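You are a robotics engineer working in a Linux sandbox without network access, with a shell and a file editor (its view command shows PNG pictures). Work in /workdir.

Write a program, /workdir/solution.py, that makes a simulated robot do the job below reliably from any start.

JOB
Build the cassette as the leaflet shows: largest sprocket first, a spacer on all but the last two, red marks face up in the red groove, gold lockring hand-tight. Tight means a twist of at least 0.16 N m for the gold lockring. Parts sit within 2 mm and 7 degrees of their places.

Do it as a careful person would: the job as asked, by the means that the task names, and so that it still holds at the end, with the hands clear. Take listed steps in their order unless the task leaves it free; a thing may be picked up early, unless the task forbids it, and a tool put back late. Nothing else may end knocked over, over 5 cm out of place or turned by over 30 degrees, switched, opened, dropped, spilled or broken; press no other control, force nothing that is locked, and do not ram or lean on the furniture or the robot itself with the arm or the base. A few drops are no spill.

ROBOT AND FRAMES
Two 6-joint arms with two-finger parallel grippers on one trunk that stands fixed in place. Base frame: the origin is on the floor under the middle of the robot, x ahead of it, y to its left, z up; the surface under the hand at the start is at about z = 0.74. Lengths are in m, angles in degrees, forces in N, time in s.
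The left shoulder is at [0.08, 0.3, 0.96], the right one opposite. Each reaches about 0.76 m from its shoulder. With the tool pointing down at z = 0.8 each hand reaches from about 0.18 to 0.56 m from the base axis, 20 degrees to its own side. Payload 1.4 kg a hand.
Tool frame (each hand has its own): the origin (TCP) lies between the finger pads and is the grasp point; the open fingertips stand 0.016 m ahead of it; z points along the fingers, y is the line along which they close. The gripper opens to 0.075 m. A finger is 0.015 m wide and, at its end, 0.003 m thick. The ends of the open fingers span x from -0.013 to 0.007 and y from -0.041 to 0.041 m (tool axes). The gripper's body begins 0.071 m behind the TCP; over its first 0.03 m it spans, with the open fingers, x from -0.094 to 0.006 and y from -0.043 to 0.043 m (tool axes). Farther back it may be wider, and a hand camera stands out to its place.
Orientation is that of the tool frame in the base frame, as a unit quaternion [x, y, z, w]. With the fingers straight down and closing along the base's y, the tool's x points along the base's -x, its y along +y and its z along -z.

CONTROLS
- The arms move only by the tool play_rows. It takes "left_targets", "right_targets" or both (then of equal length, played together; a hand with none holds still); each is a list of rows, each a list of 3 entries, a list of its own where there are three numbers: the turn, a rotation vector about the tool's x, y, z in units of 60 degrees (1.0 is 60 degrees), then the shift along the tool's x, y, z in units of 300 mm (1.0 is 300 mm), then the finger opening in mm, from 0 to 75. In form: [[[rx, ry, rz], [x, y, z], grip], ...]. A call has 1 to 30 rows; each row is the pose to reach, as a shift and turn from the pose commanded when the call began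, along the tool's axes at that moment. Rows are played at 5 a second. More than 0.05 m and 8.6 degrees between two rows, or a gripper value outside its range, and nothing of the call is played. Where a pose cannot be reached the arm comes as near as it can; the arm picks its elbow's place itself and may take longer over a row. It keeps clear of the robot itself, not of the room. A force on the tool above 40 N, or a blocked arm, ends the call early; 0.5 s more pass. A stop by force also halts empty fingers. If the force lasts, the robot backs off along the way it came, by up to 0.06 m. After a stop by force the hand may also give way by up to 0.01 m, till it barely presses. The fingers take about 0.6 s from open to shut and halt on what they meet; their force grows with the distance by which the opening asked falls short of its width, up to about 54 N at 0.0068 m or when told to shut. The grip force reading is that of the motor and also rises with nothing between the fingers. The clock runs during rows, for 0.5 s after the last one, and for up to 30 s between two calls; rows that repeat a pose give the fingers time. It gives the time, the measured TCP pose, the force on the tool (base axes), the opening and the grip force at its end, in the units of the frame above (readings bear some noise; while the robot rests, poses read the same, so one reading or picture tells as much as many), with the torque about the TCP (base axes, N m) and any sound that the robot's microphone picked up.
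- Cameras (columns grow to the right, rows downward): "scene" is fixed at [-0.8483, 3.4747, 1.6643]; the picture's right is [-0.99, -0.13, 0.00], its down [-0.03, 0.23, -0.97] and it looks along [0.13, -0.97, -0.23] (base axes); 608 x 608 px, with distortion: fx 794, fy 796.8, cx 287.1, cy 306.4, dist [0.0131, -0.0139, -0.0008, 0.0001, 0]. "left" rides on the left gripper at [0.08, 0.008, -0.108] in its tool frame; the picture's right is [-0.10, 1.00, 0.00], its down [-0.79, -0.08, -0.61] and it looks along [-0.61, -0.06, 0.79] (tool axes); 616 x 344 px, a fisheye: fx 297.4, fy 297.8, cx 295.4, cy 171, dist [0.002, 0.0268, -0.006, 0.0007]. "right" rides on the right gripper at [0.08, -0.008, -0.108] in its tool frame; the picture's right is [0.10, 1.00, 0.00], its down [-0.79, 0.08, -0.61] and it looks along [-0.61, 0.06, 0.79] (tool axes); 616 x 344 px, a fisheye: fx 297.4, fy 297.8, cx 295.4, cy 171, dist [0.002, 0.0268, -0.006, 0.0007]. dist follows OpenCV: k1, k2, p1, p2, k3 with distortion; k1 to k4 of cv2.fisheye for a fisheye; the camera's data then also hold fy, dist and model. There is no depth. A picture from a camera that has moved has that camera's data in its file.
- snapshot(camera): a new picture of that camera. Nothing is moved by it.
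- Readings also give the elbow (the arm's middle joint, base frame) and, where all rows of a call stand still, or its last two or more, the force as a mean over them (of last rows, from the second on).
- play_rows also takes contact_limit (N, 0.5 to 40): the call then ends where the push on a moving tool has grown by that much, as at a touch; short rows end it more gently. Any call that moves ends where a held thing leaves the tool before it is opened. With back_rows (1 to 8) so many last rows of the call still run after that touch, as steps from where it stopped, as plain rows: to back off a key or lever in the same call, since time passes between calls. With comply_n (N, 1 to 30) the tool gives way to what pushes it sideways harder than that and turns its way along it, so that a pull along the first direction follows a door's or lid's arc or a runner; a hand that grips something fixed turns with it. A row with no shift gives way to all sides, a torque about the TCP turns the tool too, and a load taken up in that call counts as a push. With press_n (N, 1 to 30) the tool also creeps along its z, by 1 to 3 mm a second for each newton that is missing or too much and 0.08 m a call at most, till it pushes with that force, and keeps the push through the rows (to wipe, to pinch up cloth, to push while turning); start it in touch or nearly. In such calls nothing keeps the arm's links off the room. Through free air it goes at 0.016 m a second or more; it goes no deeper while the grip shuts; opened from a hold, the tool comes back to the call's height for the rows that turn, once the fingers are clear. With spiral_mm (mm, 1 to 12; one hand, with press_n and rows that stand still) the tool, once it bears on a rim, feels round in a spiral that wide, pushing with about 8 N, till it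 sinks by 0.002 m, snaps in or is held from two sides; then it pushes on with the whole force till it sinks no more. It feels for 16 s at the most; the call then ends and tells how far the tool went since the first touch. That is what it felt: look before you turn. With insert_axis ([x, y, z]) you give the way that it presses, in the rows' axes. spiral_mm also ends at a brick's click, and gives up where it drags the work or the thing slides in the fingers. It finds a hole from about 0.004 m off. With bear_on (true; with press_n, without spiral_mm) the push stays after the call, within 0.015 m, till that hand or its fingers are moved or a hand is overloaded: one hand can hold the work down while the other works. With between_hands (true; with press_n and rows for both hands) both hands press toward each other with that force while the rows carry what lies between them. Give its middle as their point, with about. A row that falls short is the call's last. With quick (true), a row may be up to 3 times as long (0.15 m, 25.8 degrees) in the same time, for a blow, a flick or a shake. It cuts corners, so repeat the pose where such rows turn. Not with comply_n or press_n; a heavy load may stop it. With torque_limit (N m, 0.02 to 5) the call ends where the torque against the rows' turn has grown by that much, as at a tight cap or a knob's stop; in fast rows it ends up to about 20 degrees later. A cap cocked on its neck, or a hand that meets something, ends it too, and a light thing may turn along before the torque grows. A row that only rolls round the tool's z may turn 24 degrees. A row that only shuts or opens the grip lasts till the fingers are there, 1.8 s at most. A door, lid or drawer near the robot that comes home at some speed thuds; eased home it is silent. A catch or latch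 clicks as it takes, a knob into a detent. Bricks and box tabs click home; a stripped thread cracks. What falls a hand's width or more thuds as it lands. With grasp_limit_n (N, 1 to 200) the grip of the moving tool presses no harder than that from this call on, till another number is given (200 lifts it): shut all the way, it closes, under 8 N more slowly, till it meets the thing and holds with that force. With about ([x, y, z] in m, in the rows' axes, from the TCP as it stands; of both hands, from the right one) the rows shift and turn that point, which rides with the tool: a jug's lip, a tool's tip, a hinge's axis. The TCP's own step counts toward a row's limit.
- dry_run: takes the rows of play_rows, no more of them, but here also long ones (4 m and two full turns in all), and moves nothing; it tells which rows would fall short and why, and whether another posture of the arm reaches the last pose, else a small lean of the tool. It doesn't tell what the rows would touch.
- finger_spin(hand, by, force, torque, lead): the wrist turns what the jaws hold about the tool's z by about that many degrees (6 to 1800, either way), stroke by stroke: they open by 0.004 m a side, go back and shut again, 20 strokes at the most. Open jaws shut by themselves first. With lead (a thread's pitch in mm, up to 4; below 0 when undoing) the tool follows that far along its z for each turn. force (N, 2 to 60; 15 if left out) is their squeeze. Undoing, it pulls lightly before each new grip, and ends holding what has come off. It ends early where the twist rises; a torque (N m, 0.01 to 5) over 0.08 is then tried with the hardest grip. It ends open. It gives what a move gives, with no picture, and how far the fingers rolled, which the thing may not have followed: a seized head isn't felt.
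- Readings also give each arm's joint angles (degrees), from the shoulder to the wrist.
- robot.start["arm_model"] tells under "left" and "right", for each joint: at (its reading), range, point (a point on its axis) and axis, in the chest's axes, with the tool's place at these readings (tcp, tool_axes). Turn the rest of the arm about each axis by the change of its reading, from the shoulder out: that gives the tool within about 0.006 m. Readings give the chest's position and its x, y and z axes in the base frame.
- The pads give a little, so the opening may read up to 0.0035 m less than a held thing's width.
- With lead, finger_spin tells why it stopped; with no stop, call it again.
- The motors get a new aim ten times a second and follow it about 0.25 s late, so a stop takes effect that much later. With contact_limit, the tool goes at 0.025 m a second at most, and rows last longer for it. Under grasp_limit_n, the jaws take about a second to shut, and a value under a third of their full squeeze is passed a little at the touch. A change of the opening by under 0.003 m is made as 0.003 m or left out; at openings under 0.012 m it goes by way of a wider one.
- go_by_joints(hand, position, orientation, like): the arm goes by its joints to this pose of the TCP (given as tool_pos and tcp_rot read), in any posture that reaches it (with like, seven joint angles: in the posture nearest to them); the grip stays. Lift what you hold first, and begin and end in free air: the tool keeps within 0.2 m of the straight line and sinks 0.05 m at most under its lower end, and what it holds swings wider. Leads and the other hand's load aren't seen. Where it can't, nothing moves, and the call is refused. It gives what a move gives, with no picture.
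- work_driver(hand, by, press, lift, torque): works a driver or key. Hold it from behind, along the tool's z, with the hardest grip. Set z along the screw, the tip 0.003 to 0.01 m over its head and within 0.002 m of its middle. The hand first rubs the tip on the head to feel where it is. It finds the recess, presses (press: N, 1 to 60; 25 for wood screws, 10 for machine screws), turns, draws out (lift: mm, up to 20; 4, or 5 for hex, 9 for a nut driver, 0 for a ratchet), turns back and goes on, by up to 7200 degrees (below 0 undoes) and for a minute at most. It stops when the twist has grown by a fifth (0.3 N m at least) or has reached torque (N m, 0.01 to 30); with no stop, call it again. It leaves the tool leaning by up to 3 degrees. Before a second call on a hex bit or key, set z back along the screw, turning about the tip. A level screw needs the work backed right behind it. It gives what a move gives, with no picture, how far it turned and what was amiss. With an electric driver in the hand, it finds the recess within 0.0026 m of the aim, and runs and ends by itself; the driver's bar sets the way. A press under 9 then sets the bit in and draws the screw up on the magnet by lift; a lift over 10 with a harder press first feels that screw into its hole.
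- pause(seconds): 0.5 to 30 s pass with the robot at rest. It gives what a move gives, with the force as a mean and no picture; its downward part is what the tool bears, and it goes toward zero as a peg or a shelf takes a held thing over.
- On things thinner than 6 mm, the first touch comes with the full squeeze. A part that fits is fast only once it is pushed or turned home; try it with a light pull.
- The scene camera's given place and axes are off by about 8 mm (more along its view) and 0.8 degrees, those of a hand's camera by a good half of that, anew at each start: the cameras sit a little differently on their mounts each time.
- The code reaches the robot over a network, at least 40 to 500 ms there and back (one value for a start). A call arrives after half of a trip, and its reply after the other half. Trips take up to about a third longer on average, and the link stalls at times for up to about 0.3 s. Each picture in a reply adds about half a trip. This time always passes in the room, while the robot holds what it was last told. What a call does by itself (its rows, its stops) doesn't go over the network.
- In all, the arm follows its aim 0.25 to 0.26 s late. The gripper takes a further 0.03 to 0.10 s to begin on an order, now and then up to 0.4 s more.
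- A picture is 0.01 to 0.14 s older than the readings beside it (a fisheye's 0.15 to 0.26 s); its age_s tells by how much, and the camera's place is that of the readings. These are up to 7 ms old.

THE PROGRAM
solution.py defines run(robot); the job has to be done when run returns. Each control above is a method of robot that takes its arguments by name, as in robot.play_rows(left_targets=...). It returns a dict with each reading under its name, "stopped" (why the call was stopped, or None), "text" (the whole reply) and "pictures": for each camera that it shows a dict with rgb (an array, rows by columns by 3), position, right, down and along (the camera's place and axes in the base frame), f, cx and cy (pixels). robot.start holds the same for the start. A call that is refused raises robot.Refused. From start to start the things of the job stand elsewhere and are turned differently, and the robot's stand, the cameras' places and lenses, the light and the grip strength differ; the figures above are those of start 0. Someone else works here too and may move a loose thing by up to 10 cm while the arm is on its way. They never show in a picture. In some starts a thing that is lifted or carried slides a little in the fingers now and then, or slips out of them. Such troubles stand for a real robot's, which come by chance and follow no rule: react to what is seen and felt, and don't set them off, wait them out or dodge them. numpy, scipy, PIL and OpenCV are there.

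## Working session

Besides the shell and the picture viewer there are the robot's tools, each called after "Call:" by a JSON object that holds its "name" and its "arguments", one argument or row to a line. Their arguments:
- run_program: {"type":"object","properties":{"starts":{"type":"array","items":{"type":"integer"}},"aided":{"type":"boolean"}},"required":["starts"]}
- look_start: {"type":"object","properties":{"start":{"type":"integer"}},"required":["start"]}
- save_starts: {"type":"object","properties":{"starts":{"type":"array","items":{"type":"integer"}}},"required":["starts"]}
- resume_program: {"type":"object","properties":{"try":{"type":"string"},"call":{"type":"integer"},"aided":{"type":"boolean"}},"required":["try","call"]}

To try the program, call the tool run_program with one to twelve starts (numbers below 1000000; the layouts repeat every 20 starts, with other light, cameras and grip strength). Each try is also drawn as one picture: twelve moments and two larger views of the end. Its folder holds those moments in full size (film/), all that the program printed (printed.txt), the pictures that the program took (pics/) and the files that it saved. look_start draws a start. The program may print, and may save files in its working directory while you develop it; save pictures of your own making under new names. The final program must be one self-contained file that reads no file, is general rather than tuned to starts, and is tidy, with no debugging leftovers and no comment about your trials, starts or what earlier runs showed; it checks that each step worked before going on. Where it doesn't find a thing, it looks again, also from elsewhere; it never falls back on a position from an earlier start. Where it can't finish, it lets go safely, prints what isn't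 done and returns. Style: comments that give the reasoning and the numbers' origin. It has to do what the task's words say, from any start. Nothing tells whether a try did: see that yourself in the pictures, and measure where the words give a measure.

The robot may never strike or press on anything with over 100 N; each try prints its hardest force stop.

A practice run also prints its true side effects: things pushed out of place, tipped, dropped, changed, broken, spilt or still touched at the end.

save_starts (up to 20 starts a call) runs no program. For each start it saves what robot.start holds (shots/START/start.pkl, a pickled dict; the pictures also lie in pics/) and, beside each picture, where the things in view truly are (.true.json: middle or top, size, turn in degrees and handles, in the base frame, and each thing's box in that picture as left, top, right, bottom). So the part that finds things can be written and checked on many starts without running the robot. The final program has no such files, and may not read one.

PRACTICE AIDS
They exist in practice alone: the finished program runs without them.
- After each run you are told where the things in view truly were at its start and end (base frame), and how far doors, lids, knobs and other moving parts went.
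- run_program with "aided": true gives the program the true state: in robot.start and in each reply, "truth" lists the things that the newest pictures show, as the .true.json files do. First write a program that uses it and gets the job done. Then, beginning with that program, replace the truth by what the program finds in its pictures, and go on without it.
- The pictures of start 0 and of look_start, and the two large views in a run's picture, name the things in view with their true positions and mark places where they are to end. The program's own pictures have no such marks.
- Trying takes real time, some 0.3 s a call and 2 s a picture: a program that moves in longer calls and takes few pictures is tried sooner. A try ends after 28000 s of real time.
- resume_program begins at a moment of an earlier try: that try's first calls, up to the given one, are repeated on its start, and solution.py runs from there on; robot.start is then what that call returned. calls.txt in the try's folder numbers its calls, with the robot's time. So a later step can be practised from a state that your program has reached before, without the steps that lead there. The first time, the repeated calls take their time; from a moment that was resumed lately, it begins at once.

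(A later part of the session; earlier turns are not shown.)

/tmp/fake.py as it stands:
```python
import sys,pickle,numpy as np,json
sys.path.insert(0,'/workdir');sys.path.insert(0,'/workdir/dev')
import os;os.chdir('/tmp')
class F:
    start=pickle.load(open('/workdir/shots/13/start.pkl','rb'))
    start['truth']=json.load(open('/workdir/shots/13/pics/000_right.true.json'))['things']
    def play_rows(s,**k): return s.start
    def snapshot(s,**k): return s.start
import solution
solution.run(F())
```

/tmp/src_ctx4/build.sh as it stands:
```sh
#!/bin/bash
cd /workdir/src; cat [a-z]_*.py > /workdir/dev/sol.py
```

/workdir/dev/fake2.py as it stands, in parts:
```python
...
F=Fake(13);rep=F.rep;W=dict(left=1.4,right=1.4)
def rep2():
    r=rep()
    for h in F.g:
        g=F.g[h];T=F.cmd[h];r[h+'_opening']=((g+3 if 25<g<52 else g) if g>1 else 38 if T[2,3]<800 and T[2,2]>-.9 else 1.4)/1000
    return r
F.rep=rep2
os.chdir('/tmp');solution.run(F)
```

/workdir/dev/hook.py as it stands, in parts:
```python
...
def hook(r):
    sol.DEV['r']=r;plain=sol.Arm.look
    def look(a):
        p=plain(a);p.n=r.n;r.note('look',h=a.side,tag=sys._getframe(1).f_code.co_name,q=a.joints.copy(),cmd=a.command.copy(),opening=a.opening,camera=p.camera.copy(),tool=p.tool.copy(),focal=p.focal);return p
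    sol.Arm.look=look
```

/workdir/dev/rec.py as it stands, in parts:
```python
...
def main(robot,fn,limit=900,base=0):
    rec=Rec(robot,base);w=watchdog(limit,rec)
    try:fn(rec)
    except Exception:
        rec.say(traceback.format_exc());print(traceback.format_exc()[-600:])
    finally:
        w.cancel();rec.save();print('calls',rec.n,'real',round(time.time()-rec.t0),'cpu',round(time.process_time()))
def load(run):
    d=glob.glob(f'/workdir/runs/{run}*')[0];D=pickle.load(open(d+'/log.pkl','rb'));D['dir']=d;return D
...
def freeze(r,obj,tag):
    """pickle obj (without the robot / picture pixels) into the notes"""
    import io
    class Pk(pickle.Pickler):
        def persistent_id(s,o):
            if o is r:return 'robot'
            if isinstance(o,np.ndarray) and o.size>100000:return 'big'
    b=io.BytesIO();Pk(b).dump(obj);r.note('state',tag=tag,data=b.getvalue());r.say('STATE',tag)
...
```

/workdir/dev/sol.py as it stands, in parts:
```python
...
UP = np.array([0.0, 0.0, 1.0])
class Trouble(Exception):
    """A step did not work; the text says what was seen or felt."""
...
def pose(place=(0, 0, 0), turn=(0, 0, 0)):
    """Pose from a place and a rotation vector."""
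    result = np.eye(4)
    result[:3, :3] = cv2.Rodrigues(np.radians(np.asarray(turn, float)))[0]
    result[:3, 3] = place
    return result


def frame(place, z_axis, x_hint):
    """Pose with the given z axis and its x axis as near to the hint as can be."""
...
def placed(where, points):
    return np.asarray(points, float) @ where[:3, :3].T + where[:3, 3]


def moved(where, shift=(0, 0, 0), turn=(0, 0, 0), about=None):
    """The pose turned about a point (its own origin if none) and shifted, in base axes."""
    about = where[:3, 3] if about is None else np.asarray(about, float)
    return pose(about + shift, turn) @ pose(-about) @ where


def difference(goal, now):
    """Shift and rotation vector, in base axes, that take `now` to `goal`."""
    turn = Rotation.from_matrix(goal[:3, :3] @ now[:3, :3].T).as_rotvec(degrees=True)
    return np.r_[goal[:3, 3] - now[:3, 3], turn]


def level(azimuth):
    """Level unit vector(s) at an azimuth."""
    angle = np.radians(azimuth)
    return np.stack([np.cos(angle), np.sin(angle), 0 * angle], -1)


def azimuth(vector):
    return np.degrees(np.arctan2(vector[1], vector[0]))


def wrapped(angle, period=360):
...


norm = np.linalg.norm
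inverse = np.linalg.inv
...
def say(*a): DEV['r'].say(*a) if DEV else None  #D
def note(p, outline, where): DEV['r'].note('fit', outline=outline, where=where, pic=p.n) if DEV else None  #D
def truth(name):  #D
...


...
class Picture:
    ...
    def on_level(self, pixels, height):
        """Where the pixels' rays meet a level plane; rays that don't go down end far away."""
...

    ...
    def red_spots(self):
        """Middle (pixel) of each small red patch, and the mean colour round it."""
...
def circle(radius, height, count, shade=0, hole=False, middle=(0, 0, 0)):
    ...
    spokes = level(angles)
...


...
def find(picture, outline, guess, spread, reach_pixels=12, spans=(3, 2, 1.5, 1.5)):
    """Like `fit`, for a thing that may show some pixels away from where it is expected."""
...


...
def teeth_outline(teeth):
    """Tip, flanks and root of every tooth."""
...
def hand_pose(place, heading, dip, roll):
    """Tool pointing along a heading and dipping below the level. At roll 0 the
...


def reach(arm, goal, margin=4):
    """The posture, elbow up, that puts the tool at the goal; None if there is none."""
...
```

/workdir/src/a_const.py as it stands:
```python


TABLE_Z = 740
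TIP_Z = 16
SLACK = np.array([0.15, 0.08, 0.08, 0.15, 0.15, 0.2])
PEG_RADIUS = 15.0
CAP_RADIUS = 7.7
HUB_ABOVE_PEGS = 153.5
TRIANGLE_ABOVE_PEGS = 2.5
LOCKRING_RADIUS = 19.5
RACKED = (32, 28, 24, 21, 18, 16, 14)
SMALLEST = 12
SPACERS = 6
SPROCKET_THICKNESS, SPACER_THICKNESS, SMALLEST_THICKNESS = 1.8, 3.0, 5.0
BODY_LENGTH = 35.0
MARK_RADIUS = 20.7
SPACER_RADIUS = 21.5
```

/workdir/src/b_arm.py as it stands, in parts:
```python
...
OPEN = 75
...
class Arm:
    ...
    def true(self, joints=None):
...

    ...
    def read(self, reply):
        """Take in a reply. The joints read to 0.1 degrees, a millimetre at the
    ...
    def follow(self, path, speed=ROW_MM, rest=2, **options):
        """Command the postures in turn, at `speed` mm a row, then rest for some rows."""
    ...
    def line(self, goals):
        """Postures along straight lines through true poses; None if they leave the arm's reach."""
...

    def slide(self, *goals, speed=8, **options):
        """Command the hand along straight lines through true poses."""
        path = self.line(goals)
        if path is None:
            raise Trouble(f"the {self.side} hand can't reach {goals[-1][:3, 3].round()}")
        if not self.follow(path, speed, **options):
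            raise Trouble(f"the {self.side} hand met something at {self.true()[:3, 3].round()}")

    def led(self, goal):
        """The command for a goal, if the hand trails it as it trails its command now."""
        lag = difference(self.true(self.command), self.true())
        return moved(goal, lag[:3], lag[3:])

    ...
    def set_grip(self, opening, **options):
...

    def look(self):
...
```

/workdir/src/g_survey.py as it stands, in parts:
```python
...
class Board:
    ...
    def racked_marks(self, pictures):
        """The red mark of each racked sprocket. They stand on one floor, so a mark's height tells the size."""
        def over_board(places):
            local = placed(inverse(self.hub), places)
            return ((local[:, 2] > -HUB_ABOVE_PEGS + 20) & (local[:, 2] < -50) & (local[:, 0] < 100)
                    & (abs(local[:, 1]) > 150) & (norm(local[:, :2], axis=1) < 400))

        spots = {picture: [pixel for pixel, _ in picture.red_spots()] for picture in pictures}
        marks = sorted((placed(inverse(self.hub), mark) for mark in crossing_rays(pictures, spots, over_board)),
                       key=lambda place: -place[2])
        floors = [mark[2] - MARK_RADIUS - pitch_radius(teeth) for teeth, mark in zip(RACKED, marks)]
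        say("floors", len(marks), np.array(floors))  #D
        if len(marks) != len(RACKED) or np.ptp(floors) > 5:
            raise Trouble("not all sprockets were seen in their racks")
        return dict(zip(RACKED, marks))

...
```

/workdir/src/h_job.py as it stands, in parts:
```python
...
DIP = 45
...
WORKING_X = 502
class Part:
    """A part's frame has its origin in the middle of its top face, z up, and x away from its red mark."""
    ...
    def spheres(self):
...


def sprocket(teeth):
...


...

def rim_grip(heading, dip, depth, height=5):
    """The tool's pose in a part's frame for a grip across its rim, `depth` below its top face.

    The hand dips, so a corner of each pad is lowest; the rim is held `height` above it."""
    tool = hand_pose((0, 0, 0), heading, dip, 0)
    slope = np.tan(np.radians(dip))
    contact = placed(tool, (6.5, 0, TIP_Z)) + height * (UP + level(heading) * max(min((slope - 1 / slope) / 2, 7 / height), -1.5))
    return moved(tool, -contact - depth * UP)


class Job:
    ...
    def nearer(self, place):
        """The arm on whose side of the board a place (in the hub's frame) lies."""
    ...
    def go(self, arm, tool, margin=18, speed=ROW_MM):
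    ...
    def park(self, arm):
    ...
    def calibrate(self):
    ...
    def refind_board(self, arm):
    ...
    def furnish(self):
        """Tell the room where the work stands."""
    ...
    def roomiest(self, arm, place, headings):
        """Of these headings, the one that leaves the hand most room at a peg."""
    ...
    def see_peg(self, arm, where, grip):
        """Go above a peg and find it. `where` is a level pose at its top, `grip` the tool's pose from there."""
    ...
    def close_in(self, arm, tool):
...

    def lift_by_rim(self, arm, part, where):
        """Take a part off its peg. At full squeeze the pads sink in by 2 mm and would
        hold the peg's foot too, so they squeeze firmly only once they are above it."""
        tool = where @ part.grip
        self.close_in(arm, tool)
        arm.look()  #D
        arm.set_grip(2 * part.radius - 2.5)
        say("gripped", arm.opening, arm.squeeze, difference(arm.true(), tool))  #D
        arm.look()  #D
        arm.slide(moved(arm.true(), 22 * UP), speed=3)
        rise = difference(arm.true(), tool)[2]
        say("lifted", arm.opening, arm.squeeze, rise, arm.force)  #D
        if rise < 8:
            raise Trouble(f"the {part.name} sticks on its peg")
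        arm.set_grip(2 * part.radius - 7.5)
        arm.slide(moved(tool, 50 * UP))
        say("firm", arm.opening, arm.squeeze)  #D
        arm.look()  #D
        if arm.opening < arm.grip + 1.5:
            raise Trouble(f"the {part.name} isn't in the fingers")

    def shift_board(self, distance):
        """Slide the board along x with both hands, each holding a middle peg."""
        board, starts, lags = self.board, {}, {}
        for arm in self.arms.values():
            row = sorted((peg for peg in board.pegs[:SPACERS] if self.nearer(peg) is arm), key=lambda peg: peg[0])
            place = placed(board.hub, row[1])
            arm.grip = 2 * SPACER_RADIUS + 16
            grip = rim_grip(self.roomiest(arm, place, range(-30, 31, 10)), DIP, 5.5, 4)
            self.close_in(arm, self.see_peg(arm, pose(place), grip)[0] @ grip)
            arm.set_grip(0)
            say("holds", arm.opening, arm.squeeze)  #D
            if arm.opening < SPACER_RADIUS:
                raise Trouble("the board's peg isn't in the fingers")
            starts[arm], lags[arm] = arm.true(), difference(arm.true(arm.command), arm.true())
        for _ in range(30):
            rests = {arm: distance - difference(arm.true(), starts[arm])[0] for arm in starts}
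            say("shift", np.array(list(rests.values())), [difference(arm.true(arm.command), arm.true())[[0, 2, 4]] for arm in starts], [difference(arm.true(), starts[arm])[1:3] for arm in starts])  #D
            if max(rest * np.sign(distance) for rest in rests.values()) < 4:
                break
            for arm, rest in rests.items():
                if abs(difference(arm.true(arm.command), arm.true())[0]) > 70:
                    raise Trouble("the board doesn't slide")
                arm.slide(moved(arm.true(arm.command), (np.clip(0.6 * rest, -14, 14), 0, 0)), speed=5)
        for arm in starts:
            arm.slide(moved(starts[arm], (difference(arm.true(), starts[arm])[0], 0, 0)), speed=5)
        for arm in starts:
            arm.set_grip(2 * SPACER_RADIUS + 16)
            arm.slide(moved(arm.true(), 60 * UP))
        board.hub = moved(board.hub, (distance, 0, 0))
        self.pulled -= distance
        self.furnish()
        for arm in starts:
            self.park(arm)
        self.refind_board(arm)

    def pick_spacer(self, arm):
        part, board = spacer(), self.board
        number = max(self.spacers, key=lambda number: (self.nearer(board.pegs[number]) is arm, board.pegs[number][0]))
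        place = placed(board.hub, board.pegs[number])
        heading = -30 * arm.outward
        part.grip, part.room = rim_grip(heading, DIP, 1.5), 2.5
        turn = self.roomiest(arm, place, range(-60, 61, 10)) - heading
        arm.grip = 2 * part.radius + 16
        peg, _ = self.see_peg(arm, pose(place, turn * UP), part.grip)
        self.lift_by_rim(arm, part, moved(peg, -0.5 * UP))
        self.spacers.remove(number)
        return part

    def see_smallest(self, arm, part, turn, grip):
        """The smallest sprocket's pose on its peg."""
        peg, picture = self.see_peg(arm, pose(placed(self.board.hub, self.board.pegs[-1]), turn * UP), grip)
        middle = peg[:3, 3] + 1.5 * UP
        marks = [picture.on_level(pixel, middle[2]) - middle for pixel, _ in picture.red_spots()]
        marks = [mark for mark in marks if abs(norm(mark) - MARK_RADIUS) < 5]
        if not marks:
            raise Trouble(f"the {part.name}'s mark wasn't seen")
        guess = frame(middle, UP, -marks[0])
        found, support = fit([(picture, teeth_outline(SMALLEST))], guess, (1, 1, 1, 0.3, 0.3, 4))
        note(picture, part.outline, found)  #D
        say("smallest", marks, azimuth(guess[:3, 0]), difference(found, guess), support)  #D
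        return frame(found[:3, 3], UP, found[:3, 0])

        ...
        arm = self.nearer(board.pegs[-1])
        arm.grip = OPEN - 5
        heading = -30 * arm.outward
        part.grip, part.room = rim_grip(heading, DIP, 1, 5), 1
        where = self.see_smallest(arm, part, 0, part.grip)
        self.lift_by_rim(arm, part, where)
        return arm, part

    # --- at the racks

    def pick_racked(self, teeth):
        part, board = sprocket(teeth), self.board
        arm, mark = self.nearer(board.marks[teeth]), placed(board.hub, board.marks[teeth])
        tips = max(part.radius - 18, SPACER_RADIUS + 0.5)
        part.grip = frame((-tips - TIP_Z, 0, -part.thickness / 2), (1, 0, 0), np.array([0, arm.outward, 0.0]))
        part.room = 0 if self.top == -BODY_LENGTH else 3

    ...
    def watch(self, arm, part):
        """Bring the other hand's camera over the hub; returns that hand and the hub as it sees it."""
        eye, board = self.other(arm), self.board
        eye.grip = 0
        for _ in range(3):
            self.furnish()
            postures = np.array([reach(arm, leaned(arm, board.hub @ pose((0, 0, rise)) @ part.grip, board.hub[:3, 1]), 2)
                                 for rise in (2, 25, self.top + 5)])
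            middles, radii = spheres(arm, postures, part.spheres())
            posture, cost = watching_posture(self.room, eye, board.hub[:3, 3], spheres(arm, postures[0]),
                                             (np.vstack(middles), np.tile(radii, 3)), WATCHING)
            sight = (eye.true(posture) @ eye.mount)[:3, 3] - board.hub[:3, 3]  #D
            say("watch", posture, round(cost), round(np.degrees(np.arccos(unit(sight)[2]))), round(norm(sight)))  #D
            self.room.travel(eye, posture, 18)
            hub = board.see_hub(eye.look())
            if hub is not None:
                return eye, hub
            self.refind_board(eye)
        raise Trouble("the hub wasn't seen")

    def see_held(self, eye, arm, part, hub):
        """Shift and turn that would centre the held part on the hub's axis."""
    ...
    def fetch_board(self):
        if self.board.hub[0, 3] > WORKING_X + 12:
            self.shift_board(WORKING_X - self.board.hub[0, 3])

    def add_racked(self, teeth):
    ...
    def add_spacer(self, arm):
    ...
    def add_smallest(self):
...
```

View /workdir/view/a.png

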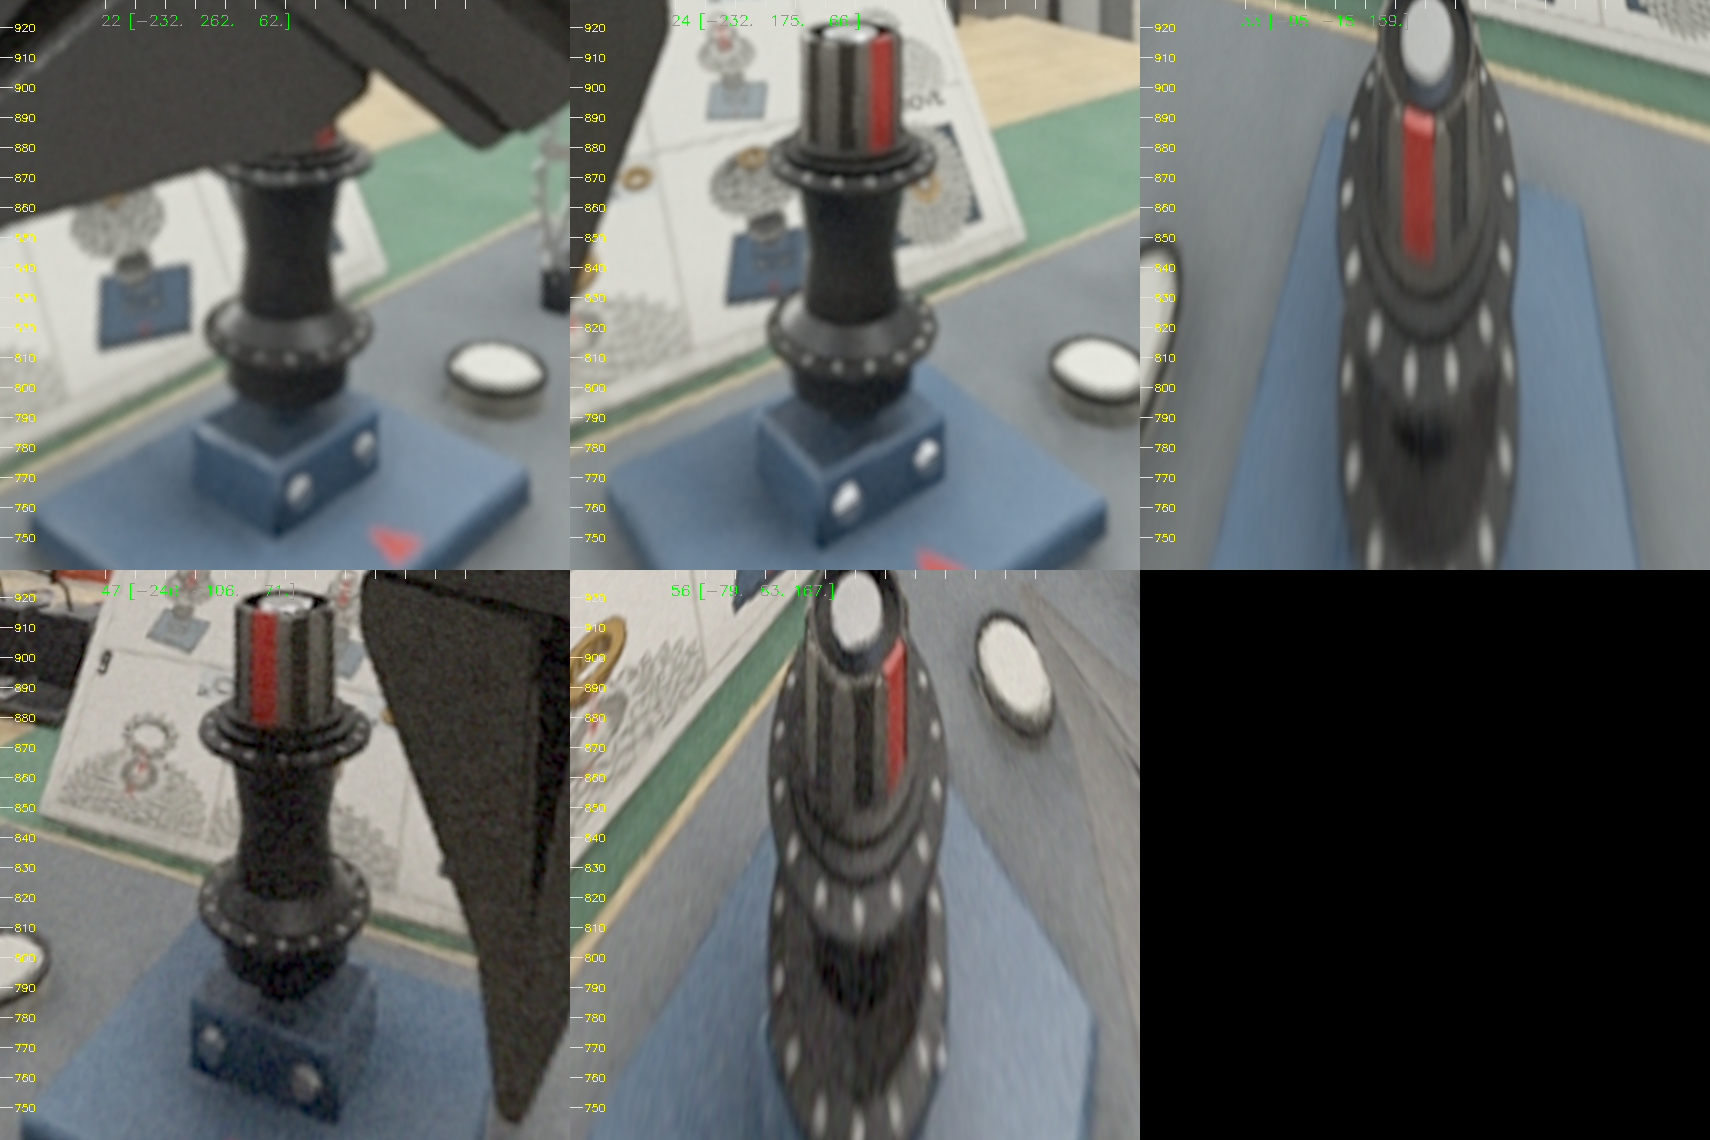

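```bash
cd /workdir; python - <<'E'
import re
p='src/h_job.py';s=open(p).read()
a=s.index('    def shift_board(');b=s.index('    def pick_spacer(')
s=s[:a]+'''    def shift_board(self, distance):
        """Slide the board along x. Each hand stands upright astride a front peg and draws it along with one finger."""
        board, starts, gap = self.board, {}, 7
        for arm in self.arms.values():
            peg = min((peg for peg in board.pegs[:SPACERS] if self.nearer(peg) is arm), key=lambda peg: peg[0])
            arm.grip = 2 * (PEDESTAL_RADIUS + gap)
            grip = hand_pose((0, 2 * arm.outward, TIP_Z - PEG_HEIGHT + 1), -90 * arm.outward, 90, 0)
            self.close_in(arm, self.see_peg(arm, pose(placed(board.hub, peg)), grip)[0] @ grip)
            starts[arm] = arm.true()
        travel = distance + gap * np.sign(distance)
        for _ in range(30):
            gone = {arm: difference(arm.true(), starts[arm]) for arm in starts}
            say("shift", [(gone[arm][:3], difference(arm.true(arm.command), arm.true())[[0, 2, 4]]) for arm in starts])  #D
            if max((travel - way[0]) * np.sign(distance) for way in gone.values()) < 4:
                break
            for arm, way in gone.items():
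                if abs(difference(arm.true(arm.command), arm.true())[0]) > 70:
                    raise Trouble("the board doesn't slide")
                step = np.clip(0.6 * (travel - way[0]), -14, 14), -0.5 * way[1], -0.5 * max(way[2], 0)
                arm.slide(moved(arm.true(arm.command), step), speed=5)
        for arm in starts:
            arm.slide(moved(starts[arm], (difference(arm.true(), starts[arm])[0] - gap * np.sign(distance), 0, 0)), speed=5)
        for arm in starts:
            arm.look()  #D
            arm.set_grip(OPEN - 8)
            arm.slide(moved(arm.true(), 60 * UP))
        before, board.hub = board.hub, moved(board.hub, (distance, 0, 0))
        self.furnish()
        for arm in starts:
            self.park(arm)
        self.refind_board(arm)
        self.pulled += before[0, 3] - board.hub[0, 3]

'''+s[b:]
a=s.index('    def see_smallest(');b=s.index('    # --- at the racks')
s=s[:a]+'''    def see_smallest(self, arm, part, grip):
        """Go above the smallest sprocket and find its pose on its peg."""
        middle = placed(self.board.hub, self.board.pegs[-1]) + 1.5 * UP
        self.go(arm, moved(pose(middle) @ grip, 45 * UP), 15)
        picture, teeth = arm.look(), teeth_outline(SMALLEST)
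        found, support = max((find(picture, teeth, pose(middle, turn * UP), (4, 4, 1.5, 0.3, 0.3, 5), 16) for turn in range(0, 30, 5)),
                             key=lambda result: result[1])
        marks = [picture.on_level(pixel, found[2, 3]) - found[:3, 3] for pixel, _ in picture.red_spots()]
        marks = [mark for mark in marks if abs(norm(mark) - MARK_RADIUS) < 3]
        note(picture, teeth, found)  #D
        say("smallest", marks, difference(found, pose(middle)), support)  #D
        if support < 0.6 or not marks:
            raise Trouble(f"the {part.name} isn't on its peg")
        # The mark is in line with a tooth, and the teeth give the direction more exactly.
        heading = azimuth(-marks[0])
        say("phase", wrapped(azimuth(found[:3, 0]) - heading, 30))  #D
        return pose(found[:3, 3], (heading + wrapped(azimuth(found[:3, 0]) - heading, 360 / SMALLEST)) * UP)

    def turn_smallest(self):
        """The smallest sprocket lies flat, and its mark has to point toward the groove's side before
        a dipping hand can bring it to the hub. An upright hand turns it on its peg, while the hub is still bare."""
        part, board = sprocket(SMALLEST), self.board
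        arm = self.nearer(board.pegs[-1])
        arm.grip = OPEN - 5
        middle = azimuth(placed(board.hub, board.pegs[-1]) - arm.points[0])
        for _ in range(4):
            where = self.see_smallest(arm, part, hand_pose((0, 0, 15), middle, 90, 0))
            turn = wrapped(azimuth(board.hub[:3, 0]) - azimuth(where[:3, 0]))
            if abs(turn) < 20:
                return
            # Each pad takes two teeth; its middle is 3 mm off the tool's axis.
            heading = middle - turn / 2
            heading += wrapped(azimuth(where[:3, 0]) + 15 - heading, 30)
            tool = hand_pose(where[:3, 3] + (TIP_Z - 8) * UP - 3 * level(heading), heading, 90, 0)
            arm.slide(moved(tool, 45 * UP, turn / 4 * UP), moved(tool, 30 * UP), speed=20)
            self.close_in(arm, tool)
            arm.set_grip(0)
            say("gripped", arm.opening, arm.squeeze, difference(arm.true(), tool))  #D
            arm.look()  #D
            arm.try_slide(*[moved(tool, -3 * UP, share * turn * UP, where[:3, 3]) for share in np.arange(1, 13) / 12], speed=25)
            say("turned", arm.opening, arm.squeeze, difference(arm.true(), tool))  #D
            arm.set_grip(OPEN - 5)
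            arm.slide(moved(arm.true(), 50 * UP))
        raise Trouble(f"the {part.name} doesn't turn on its peg")

    def pick_smallest(self):
        part, board = sprocket(SMALLEST), self.board
        arm = self.nearer(board.pegs[-1])
        arm.grip = OPEN - 5
        heading = -30 * arm.outward
        part.grip, part.room = rim_grip(heading, DIP, 1, 5), 1
        self.lift_by_rim(arm, part, self.see_smallest(arm, part, part.grip), 0, 0)
        return arm, part

    def pick_lockring(self):
        part, board = lockring(), self.board
        arm = self.nearer(board.lockring)
        arm.grip = 2 * part.radius + 16
        place = np.r_[placed(board.hub, board.lockring)[:2], board.hub[2, 3] - HUB_ABOVE_PEGS + 3.5]
        heading = self.first_heading(arm, DIP)
        part.grip = rim_grip(heading, DIP, 2, 4)
        where = pose(place, (self.roomiest(arm, place, range(-60, 61, 10)) - heading) * UP)
        self.go(arm, moved(where @ part.grip, 45 * UP), 15)
        picture = arm.look()
        found, support = find(picture, part.outline, where, (4, 4, 1.5, 0.3, 0.3, 0.01), 16)
        note(picture, part.outline, found)  #D
        say("lockring", difference(found, where), support)  #D
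        if support < 0.4:
            raise Trouble("the lockring isn't on its peg")
        self.lift_by_rim(arm, part, frame(found[:3, 3], UP, where[:3, 0]), 0, 0)
        return arm, part

    def headings(self, arm, dip):
        """The headings from which the hand reaches the top of the hub."""
        return [heading for heading in range(-120, 121, 5) if all(
            reach(arm, moved(rim_grip(heading, dip, 0), self.board.hub[:3, 3] + rise * UP), 5) is not None for rise in (-5, 35))]

    def first_heading(self, arm, dip):
        return max(self.headings(arm, dip)) - 5

'''+s[b:]
s=s.replace('def lift_by_rim(self, arm, part, where):','def lift_by_rim(self, arm, part, where, light, firm):')
s=s.replace('arm.set_grip(2 * part.radius - 2.5)','arm.set_grip(light)').replace('arm.set_grip(2 * part.radius - 7.5)','arm.set_grip(firm)')
s=s.replace('if arm.opening < arm.grip + 1.5:','if arm.opening < max(firm + 1.5, part.radius):')
s=s.replace('self.lift_by_rim(arm, part, moved(peg, -0.5 * UP))','self.lift_by_rim(arm, part, moved(peg, -0.5 * UP), 2 * part.radius - 2.5, 2 * part.radius - 7.5)')
s=s.replace('''def rim_grip(''','''def lockring():
    outline = np.vstack([circle(LOCKRING_RADIUS, 0, 48), circle(11.5, 0, 24, 0, True)])
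    return Part("lockring", LOCKRING_RADIUS, 11, outline, False)


def rim_grip(''')
s=s.replace('''        if self.board.hub[0, 3] > WORKING_X + 12:
            self.shift_board(WORKING_X - self.board.hub[0, 3])''','''        for _ in range(3):
            if self.board.hub[0, 3] > WORKING_X + 12:
                self.shift_board(WORKING_X - self.board.hub[0, 3])''')
open(p,'w').write(s)
p='src/a_const.py';s=open(p).read();s+='PEDESTAL_RADIUS = 20.5\nPEG_HEIGHT = 13.5\n';open(p,'w').write(s)
p='src/g_survey.py';s=open(p).read()
s=s.replace('if len(marks) != len(RACKED) or np.ptp(floors) > 5:','if len(marks) != len(RACKED) or np.ptp(floors) > 9:')
open(p,'w').write(s)
p='src/b_arm.py';s=open(p).read()
a=s.index('    def slide(');b=s.index('    def led(')
s=s[:a]+'''    def try_slide(self, *goals, speed=8, **options):
        """Command the hand along straight lines through true poses. Tells whether it went unstopped."""
        path = self.line(goals)
        if path is None:
            raise Trouble(f"the {self.side} hand can't reach {goals[-1][:3, 3].round()}")
        return self.follow(path, speed, **options)

    def slide(self, *goals, **options):
        if not self.try_slide(*goals, **options):
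            raise Trouble(f"the {self.side} hand was stopped at {self.true()[:3, 3].round()}")

'''+s[b:]
open(p,'w').write(s)
E
cat > solution.py <<'E'
import sys;sys.path.insert(0,'/workdir/dev')
from hook import *
def ring_test(r,J):
    arm,part=J.pick_lockring();rec.freeze(r,(J,part),'ring')
    J.room.load[arm.side]=part.spheres();eye,hub=J.watch(arm,part);B=J.board;ih=inverse(part.grip)
    def height():return round((arm.true()@ih)[2,3]-B.hub[2,3]-part.thickness,1)
    def centred(miss,rise):
        now=moved(arm.true()@ih,B.hub[:3,:3]@miss[:3]);return frame(np.r_[now[:2,3],B.hub[2,3]+part.thickness+rise],UP,now[:3,0])@part.grip
    J.go(arm,B.hub@pose((0,0,25+part.thickness))@part.grip,12,25)
    arm.slide(arm.led(B.hub@pose((0,0,7+part.thickness))@part.grip),speed=5)
    sag=max((arm.true(arm.command)-arm.true())[2,3],0);say('hover',height(),sag)
    miss,_=J.see_held(eye,arm,part,hub);arm.slide(centred(miss,sag+3),centred(miss,sag-12),speed=2)
    for k in range(3):
        miss,_=J.see_held(eye,arm,part,hub);say('rest',height(),arm.force,truth(''));mid=centred(miss,sag-12)
        arm.slide(*[moved(mid,2.5*level((-1)**k*a)) for a in range(45,361,45)],mid,rest=0)
    miss,_=J.see_held(eye,arm,part,hub);say('rest',height(),arm.force,truth(''));arm.look()
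    rec.freeze(r,(J,part),'rested')
def job(r):
    hook(r);J=Job(r);J.calibrate();rec.freeze(r,J,'survey')
    x,y=J.board.hub[:2,3]
    if x<530 and y>-5:return ring_test(r,J)
    J.fetch_board();J.turn_smallest();rec.freeze(r,J,'ready')
    for n in RACKED[:2 if x>530 else 7]:
        a=J.add_racked(n);rec.freeze(r,J,n)
        if n!=14:J.add_spacer(a);rec.freeze(r,J,f's{n}')
    if x<530:J.add_smallest();rec.freeze(r,J,12)
def run(robot):rec.main(robot,job,3000)
E
src/build.sh; sed -i 's/^def ts2(s):.*/def ts2(s):ts(s)\nsg=sol.Arm.try_slide\ndef sg2(a,*g,**k):\n    if len(g)==12:M12[0]=-20.7\n    return sg(a,*g,**k)\nsol.Arm.try_slide=sg2/' dev/fake2.py
(timeout 280 python dev/fake2.py B; tail -5 /tmp/log.txt) 2>&1 | cut -c1-200; (timeout 280 python dev/fake2.py A; tail -5 /tmp/log.txt) 2>&1 | cut -c1-200
```

```text
 x<530 and y>-5:return ring_test(r,J)
                             ~~~~~~~~~^^^^^
  File "/workdir/solution.py", line 4, in ring_test
    arm,part=J.pick_lockring();rec.freeze(r,(J,part),'ring')
             ~~~~~~~~~~~~~~~^^
  File "/workdir/dev/sol.py", line 1273, in pick_lockring
    self.lift_by_rim(arm, part, frame(found[:3, 3], UP, where[:3, 0]), 0, 0)
    ~~~~~~~~~~~~~~~~^^^^^^^^^^^^^^^^^^^^^^^^^^^^^^^^^^^^^^^^^^^^^^^^^^^^^^^^
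  File "/workdir/dev/sol.py", line 1156, in lift_by_rim
    raise Trouble(f"the {part.name} isn't in the fingers")
sol.Trouble: the lockring isn't in the fingers

calls 69 real 1 cpu 2
    ~~~~~~~~~~~~~~~~^^^^^^^^^^^^^^^^^^^^^^^^^^^^^^^^^^^^^^^^^^^^^^^^^^^^^^^^
  File "/workdir/dev/sol.py", line 1156, in lift_by_rim
    raise Trouble(f"the {part.name} isn't in the fingers")
sol.Trouble: the lockring isn't in the fingers

calls 204 real 6 cpu 7
[196] height -12.0 [-0.7 -0.4  0.1]
[197] held [-0.04  0.05  9.01  0.02 -0.    0.07] 1.0 kin [0. 0. 0. 0. 0. 0.]
[198] down -28.9 aim -25.900000000000002 [-0.7 -0.4  0.1] [-0.01 -0.01 -0.01]
[204] SEATED spacer [0. 0. 0. 0. 0. 0.] 1.0 []
[204] STATE s28
```

```bash
cd /workdir; python - <<'E'
p='dev/fake2.py';s=open(p).read()
a=s.index("        g=F.g[h]");b=s.index("    return r\nF.rep")
s=s[:a]+"""        g=F.g[h];T=F.cmd[h]
        if g>1:W[h]=None
        elif W[h] is None:W[h]=1.4 if abs(T[1,3]-H[1])>160 else 36
        r[h+'_opening']=((g+3 if 25<g<52 else g) if g>1 else W[h])/1000
"""+s[b:]
open(p,'w').write(s)
E
for L in B D; do (timeout 280 python dev/fake2.py $L; tail -3 /tmp/log.txt) 2>&1 | cut -c1-200; done
```

```text
calls 83 real 2 cpu 2
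[82] held [ 0.02 -0.01  1.01 -0.01 -0.02 -0.02] 1.0 kin [0. 0. 0. 0. 0. 0.]
[82] rest -12.0 [-0.7 -0.4  0.1] []
[83] STATE rested
calls 407 real 16 cpu 16
[401] down -6.4 aim -3.3999999999999995 [-0.4 -0.1 -0.6] [-0.01  0.02 -0.01]
[407] SEATED 12-tooth sprocket [0. 0. 0. 0. 0. 0.] 1.0 []
[407] STATE 12
```

Call:
{"name": "run_program", "arguments": {
  "starts": [40,28,30,33],
  "aided": true
}}

```text
start 40: the program ran to its end; ended at 165 s after 75 calls; force stops 1, the hardest at 54 N; side effects: none; picture: runs/020_start40/film.png
truly, at the start (base frame, m): thirty-two-tooth sprocket middle [0.636, 0.265, 0.822], turned -90.0 degrees; cassette spacer middle [0.446, 0.142, 0.763], turned -90.0 degrees; twenty-eight-tooth sprocket middle [0.616, -0.225, 0.814], turned -90.0 degrees; cassette spacer middle [0.521, 0.142, 0.763], turned -90.0 degrees; twenty-four-tooth sprocket middle [0.566, 0.265, 0.806], turned -90.0 degrees; cassette spacer middle [0.596, 0.142, 0.763], turned -90.0 degrees; twenty-one-tooth sprocket middle [0.536, -0.225, 0.8], turned -90.0 degrees; cassette spacer middle [0.446, -0.102, 0.763], turned -90.0 degrees; eighteen-tooth sprocket middle [0.501, 0.264, 0.795], turned -90.0 degrees; cassette spacer middle [0.521, -0.102, 0.763], turned -90.0 degrees; sixteen-tooth sprocket middle [0.461, -0.227, 0.791], turned -90.0 degrees; cassette spacer middle [0.596, -0.102, 0.763], turned -90.0 degrees; fourteen-tooth sprocket middle [0.441, 0.263, 0.787], turned -90.0 degrees; twelve-tooth sprocket middle [0.456, 0.062, 0.764], turned -90.0 degrees; gold lockring middle [0.456, -0.022, 0.764], turned -90.0 degrees; red t-shirt middle [0.558, -0.526, 0.77], its own corners (two of the hem, then the upper outer ends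) [[0.651, -0.453, 0.743], [0.514, -0.489, 0.742], [0.518, -0.509, 0.754], [0.641, -0.537, 0.741]], the middle of its top edge [0.498, -0.561, 0.745], 19% lying open
truly, at the end (base frame, m): thirty-two-tooth sprocket middle [0.636, 0.265, 0.823], turned -90.0 degrees; cassette spacer middle [0.447, 0.142, 0.763], turned -90.0 degrees; twenty-eight-tooth sprocket middle [0.616, -0.225, 0.815], turned -90.0 degrees; cassette spacer middle [0.521, 0.142, 0.763], turned -90.0 degrees; twenty-four-tooth sprocket middle [0.566, 0.265, 0.806], turned -90.0 degrees; cassette spacer middle [0.596, 0.142, 0.763], turned -90.0 degrees; twenty-one-tooth sprocket middle [0.536, -0.225, 0.801], turned -90.0 degrees; cassette spacer middle [0.444, -0.102, 0.763], turned -90.0 degrees; eighteen-tooth sprocket middle [0.501, 0.264, 0.795], turned -90.0 degrees; cassette spacer middle [0.521, -0.102, 0.763], turned -90.0 degrees; sixteen-tooth sprocket middle [0.461, -0.227, 0.791], turned -90.0 degrees; cassette spacer middle [0.596, -0.102, 0.763], turned -90.0 degrees; fourteen-tooth sprocket middle [0.441, 0.263, 0.787], turned -90.0 degrees; twelve-tooth sprocket middle [0.456, 0.062, 0.764], turned -90.0 degrees; gold lockring middle [0.456, -0.022, 0.764], turned -90.0 degrees; cassette parts board middle [0.546, 0.02, 0.758], turned -90.0 degrees
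();J.turn_smallest();rec.freeze(r,J,'ready')
    ~~~~~~~~~~~~~^^
  File "/workdir/dev/sol.py", line 1428, in fetch_board
    self.shift_board(WORKING_X - self.board.hub[0, 3])
    ~~~~~~~~~~~~~~~~^^^^^^^^^^^^^^^^^^^^^^^^^^^^^^^^^^
  File "/workdir/dev/sol.py", line 1177, in shift_board
    arm.slide(moved(arm.true(arm.command), step), speed=5)
    ~~~~~~~~~^^^^^^^^^^^^^^^^^^^^^^^^^^^^^^^^^^^^^^^^^^^^^
  File "/workdir/dev/sol.py", line 276, in slide
    raise Trouble(f"the {self.side} hand was stopped at {self.true()[:3, 3].round()}")
sol.Trouble: the left hand was stopped at [429. 145. 776.]

calls 75 real 186 cpu 7

start 28: the program ran to its end; ended at 163 s after 83 calls; force stops 0; side effects: cs lockring is still touched; picture: runs/020_start28/film.png
truly, at the start (base frame, m): thirty-two-tooth sprocket middle [0.536, 0.265, 0.822], turned -90.0 degrees; cassette spacer middle [0.346, 0.142, 0.763], turned -90.0 degrees; twenty-eight-tooth sprocket middle [0.516, -0.225, 0.814], turned -90.0 degrees; cassette spacer middle [0.421, 0.142, 0.763], turned -90.0 degrees; twenty-four-tooth sprocket middle [0.466, 0.265, 0.806], turned -90.0 degrees; cassette spacer middle [0.496, 0.142, 0.763], turned -90.0 degrees; twenty-one-tooth sprocket middle [0.436, -0.225, 0.8], turned -90.0 degrees; cassette spacer middle [0.346, -0.102, 0.763], turned -90.0 degrees; eighteen-tooth sprocket middle [0.401, 0.264, 0.795], turned -90.0 degrees; cassette spacer middle [0.421, -0.102, 0.763], turned -90.0 degrees; sixteen-tooth sprocket middle [0.361, -0.227, 0.791], turned -90.0 degrees; cassette spacer middle [0.496, -0.102, 0.763], turned -90.0 degrees; fourteen-tooth sprocket middle [0.341, 0.263, 0.787], turned -90.0 degrees; twelve-tooth sprocket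 middle [0.356, 0.062, 0.764], turned -90.0 degrees; gold lockring middle [0.356, -0.022, 0.764], turned -90.0 degrees; red t-shirt middle [0.458, -0.526, 0.77], its own corners (two of the hem, then the upper outer ends) [[0.551, -0.453, 0.743], [0.414, -0.489, 0.742], [0.418, -0.509, 0.754], [0.541, -0.537, 0.741]], the middle of its top edge [0.398, -0.561, 0.745], 19% lying open
truly, at the end (base frame, m): thirty-two-tooth sprocket middle [0.536, 0.265, 0.822], turned -90.0 degrees; cassette spacer middle [0.346, 0.142, 0.763], turned -90.0 degrees; twenty-eight-tooth sprocket middle [0.516, -0.225, 0.814], turned -90.0 degrees; cassette spacer middle [0.421, 0.142, 0.763], turned -90.0 degrees; twenty-four-tooth sprocket middle [0.466, 0.265, 0.806], turned -90.0 degrees; cassette spacer middle [0.496, 0.142, 0.763], turned -90.0 degrees; twenty-one-tooth sprocket middle [0.436, -0.225, 0.8], turned -90.0 degrees; eighteen-tooth sprocket middle [0.401, 0.264, 0.795], turned -90.0 degrees; sixteen-tooth sprocket middle [0.361, -0.227, 0.791], turned -90.0 degrees; fourteen-tooth sprocket middle [0.341, 0.263, 0.787], turned -90.0 degrees; twelve-tooth sprocket middle [0.356, 0.062, 0.764], turned -90.0 degrees; gold lockring middle [0.501, 0.02, 0.924], turned -23.0 degrees; hub stand middle [0.501, 0.02, 0.835], turned -90.0 degrees; cassette parts board middle [0.446, 0.02, 0.758], turned -90.0 degrees; cassette leaflet middle [0.716, 0.02, 0.873], turned -90.0 degrees
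calls 83 real 174 cpu 9

start 30: the program ran to its end; ended at 286 s after 124 calls; force stops 0; side effects: none; picture: runs/020_start30/film.png
truly, at the start (base frame, m): thirty-two-tooth sprocket middle [0.536, 0.215, 0.822], turned -90.0 degrees; cassette spacer middle [0.346, 0.092, 0.763], turned -90.0 degrees; twenty-eight-tooth sprocket middle [0.516, -0.275, 0.814], turned -90.0 degrees; cassette spacer middle [0.421, 0.092, 0.763], turned -90.0 degrees; twenty-four-tooth sprocket middle [0.466, 0.215, 0.806], turned -90.0 degrees; cassette spacer middle [0.496, 0.092, 0.763], turned -90.0 degrees; twenty-one-tooth sprocket middle [0.436, -0.275, 0.8], turned -90.0 degrees; cassette spacer middle [0.346, -0.152, 0.763], turned -90.0 degrees; eighteen-tooth sprocket middle [0.401, 0.214, 0.795], turned -90.0 degrees; cassette spacer middle [0.421, -0.152, 0.763], turned -90.0 degrees; sixteen-tooth sprocket middle [0.361, -0.277, 0.791], turned -90.0 degrees; cassette spacer middle [0.496, -0.152, 0.763], turned -90.0 degrees; fourteen-tooth sprocket middle [0.341, 0.213, 0.787], turned -90.0 degrees; twelve-tooth sprocket middle [0.356, 0.012, 0.764], turned -90.0 degrees; gold lockring middle [0.356, -0.072, 0.764], turned -90.0 degrees; hub stand middle [0.501, -0.03, 0.835], turned -90.0 degrees
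truly, at the end (base frame, m): thirty-two-tooth sprocket middle [0.501, -0.03, 0.885], turned 89.0 degrees; cassette spacer middle [0.346, 0.092, 0.763], turned -90.0 degrees; twenty-eight-tooth sprocket middle [0.516, -0.275, 0.815], turned -90.0 degrees; cassette spacer middle [0.421, 0.092, 0.763], turned -90.0 degrees; twenty-four-tooth sprocket middle [0.466, 0.215, 0.807], turned -90.0 degrees; cassette spacer middle [0.496, 0.091, 0.763], turned -89.0 degrees; twenty-one-tooth sprocket middle [0.436, -0.275, 0.801], turned -90.0 degrees; cassette spacer middle [0.346, -0.152, 0.763], turned -90.0 degrees; eighteen-tooth sprocket middle [0.401, 0.214, 0.795], turned -90.0 degrees; cassette spacer middle [0.421, -0.152, 0.763], turned -90.0 degrees; sixteen-tooth sprocket middle [0.361, -0.277, 0.791], turned -90.0 degrees; cassette spacer middle [0.496, -0.152, 0.763], turned -90.0 degrees; fourteen-tooth sprocket middle [0.341, 0.213, 0.787], turned -90.0 degrees; twelve-tooth sprocket middle [0.354, 0.011, 0.764], turned 89.0 degrees; gold lockring middle [0.356, -0.072, 0.764], turned -90.0 degrees; hub stand middle [0.501, -0.03, 0.835], turned -90.0 degrees
J,f's{n}')
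             ~~~~~~~~~~~~^^^
  File "/workdir/dev/sol.py", line 1436, in add_spacer
    self.put_on(arm, self.pick_spacer(arm))
                     ~~~~~~~~~~~~~~~~^^^^^
  File "/workdir/dev/sol.py", line 1200, in pick_spacer
    self.lift_by_rim(arm, part, moved(peg, -0.5 * UP), 2 * part.radius - 2.5, 2 * part.radius - 7.5)
    ~~~~~~~~~~~~~~~~^^^^^^^^^^^^^^^^^^^^^^^^^^^^^^^^^^^^^^^^^^^^^^^^^^^^^^^^^^^^^^^^^^^^^^^^^^^^^^^^
  File "/workdir/dev/sol.py", line 1156, in lift_by_rim
    raise Trouble(f"the {part.name} isn't in the fingers")
sol.Trouble: the spacer isn't in the fingers

calls 124 real 387 cpu 9

start 33: the program ran to its end; ended at 249 s after 113 calls; force stops 0; side effects: none; picture: runs/020_start33/film.png
truly, at the start (base frame, m): thirty-two-tooth sprocket middle [0.536, 0.215, 0.822], turned -90.0 degrees; cassette spacer middle [0.346, 0.092, 0.763], turned -90.0 degrees; twenty-eight-tooth sprocket middle [0.516, -0.275, 0.814], turned -90.0 degrees; cassette spacer middle [0.421, 0.092, 0.763], turned -90.0 degrees; twenty-four-tooth sprocket middle [0.466, 0.215, 0.806], turned -90.0 degrees; cassette spacer middle [0.496, 0.092, 0.763], turned -90.0 degrees; twenty-one-tooth sprocket middle [0.436, -0.275, 0.8], turned -90.0 degrees; cassette spacer middle [0.346, -0.152, 0.763], turned -90.0 degrees; eighteen-tooth sprocket middle [0.401, 0.214, 0.795], turned -90.0 degrees; cassette spacer middle [0.421, -0.152, 0.763], turned -90.0 degrees; sixteen-tooth sprocket middle [0.361, -0.277, 0.791], turned -90.0 degrees; cassette spacer middle [0.496, -0.152, 0.763], turned -90.0 degrees; fourteen-tooth sprocket middle [0.341, 0.213, 0.787], turned -90.0 degrees; twelve-tooth sprocket middle [0.356, 0.012, 0.764], turned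 -90.0 degrees; gold lockring middle [0.356, -0.072, 0.764], turned -90.0 degrees; hub stand middle [0.501, -0.03, 0.835], turned -90.0 degrees
truly, at the end (base frame, m): thirty-two-tooth sprocket middle [0.501, -0.03, 0.885], turned 90.0 degrees; cassette spacer middle [0.346, 0.092, 0.763], turned -90.0 degrees; twenty-eight-tooth sprocket middle [0.516, -0.275, 0.814], turned -90.0 degrees; cassette spacer middle [0.421, 0.092, 0.763], turned -90.0 degrees; twenty-four-tooth sprocket middle [0.466, 0.215, 0.806], turned -90.0 degrees; cassette spacer middle [0.496, 0.092, 0.763], turned -90.0 degrees; twenty-one-tooth sprocket middle [0.436, -0.275, 0.8], turned -90.0 degrees; cassette spacer middle [0.346, -0.152, 0.763], turned -90.0 degrees; eighteen-tooth sprocket middle [0.401, 0.214, 0.795], turned -90.0 degrees; cassette spacer middle [0.421, -0.152, 0.763], turned -90.0 degrees; sixteen-tooth sprocket middle [0.361, -0.277, 0.791], turned -90.0 degrees; cassette spacer middle [0.496, -0.152, 0.763], turned -90.0 degrees; fourteen-tooth sprocket middle [0.341, 0.213, 0.787], turned -90.0 degrees; twelve-tooth sprocket middle [0.355, 0.011, 0.764], turned 89.0 degrees; gold lockring middle [0.356, -0.072, 0.764], turned -90.0 degrees; hub stand middle [0.501, -0.03, 0.835], turned -90.0 degrees
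J,f's{n}')
             ~~~~~~~~~~~~^^^
  File "/workdir/dev/sol.py", line 1436, in add_spacer
    self.put_on(arm, self.pick_spacer(arm))
                     ~~~~~~~~~~~~~~~~^^^^^
  File "/workdir/dev/sol.py", line 1200, in pick_spacer
    self.lift_by_rim(arm, part, moved(peg, -0.5 * UP), 2 * part.radius - 2.5, 2 * part.radius - 7.5)
    ~~~~~~~~~~~~~~~~^^^^^^^^^^^^^^^^^^^^^^^^^^^^^^^^^^^^^^^^^^^^^^^^^^^^^^^^^^^^^^^^^^^^^^^^^^^^^^^^
  File "/workdir/dev/sol.py", line 1156, in lift_by_rim
    raise Trouble(f"the {part.name} isn't in the fingers")
sol.Trouble: the spacer isn't in the fingers

calls 113 real 276 cpu 9
```

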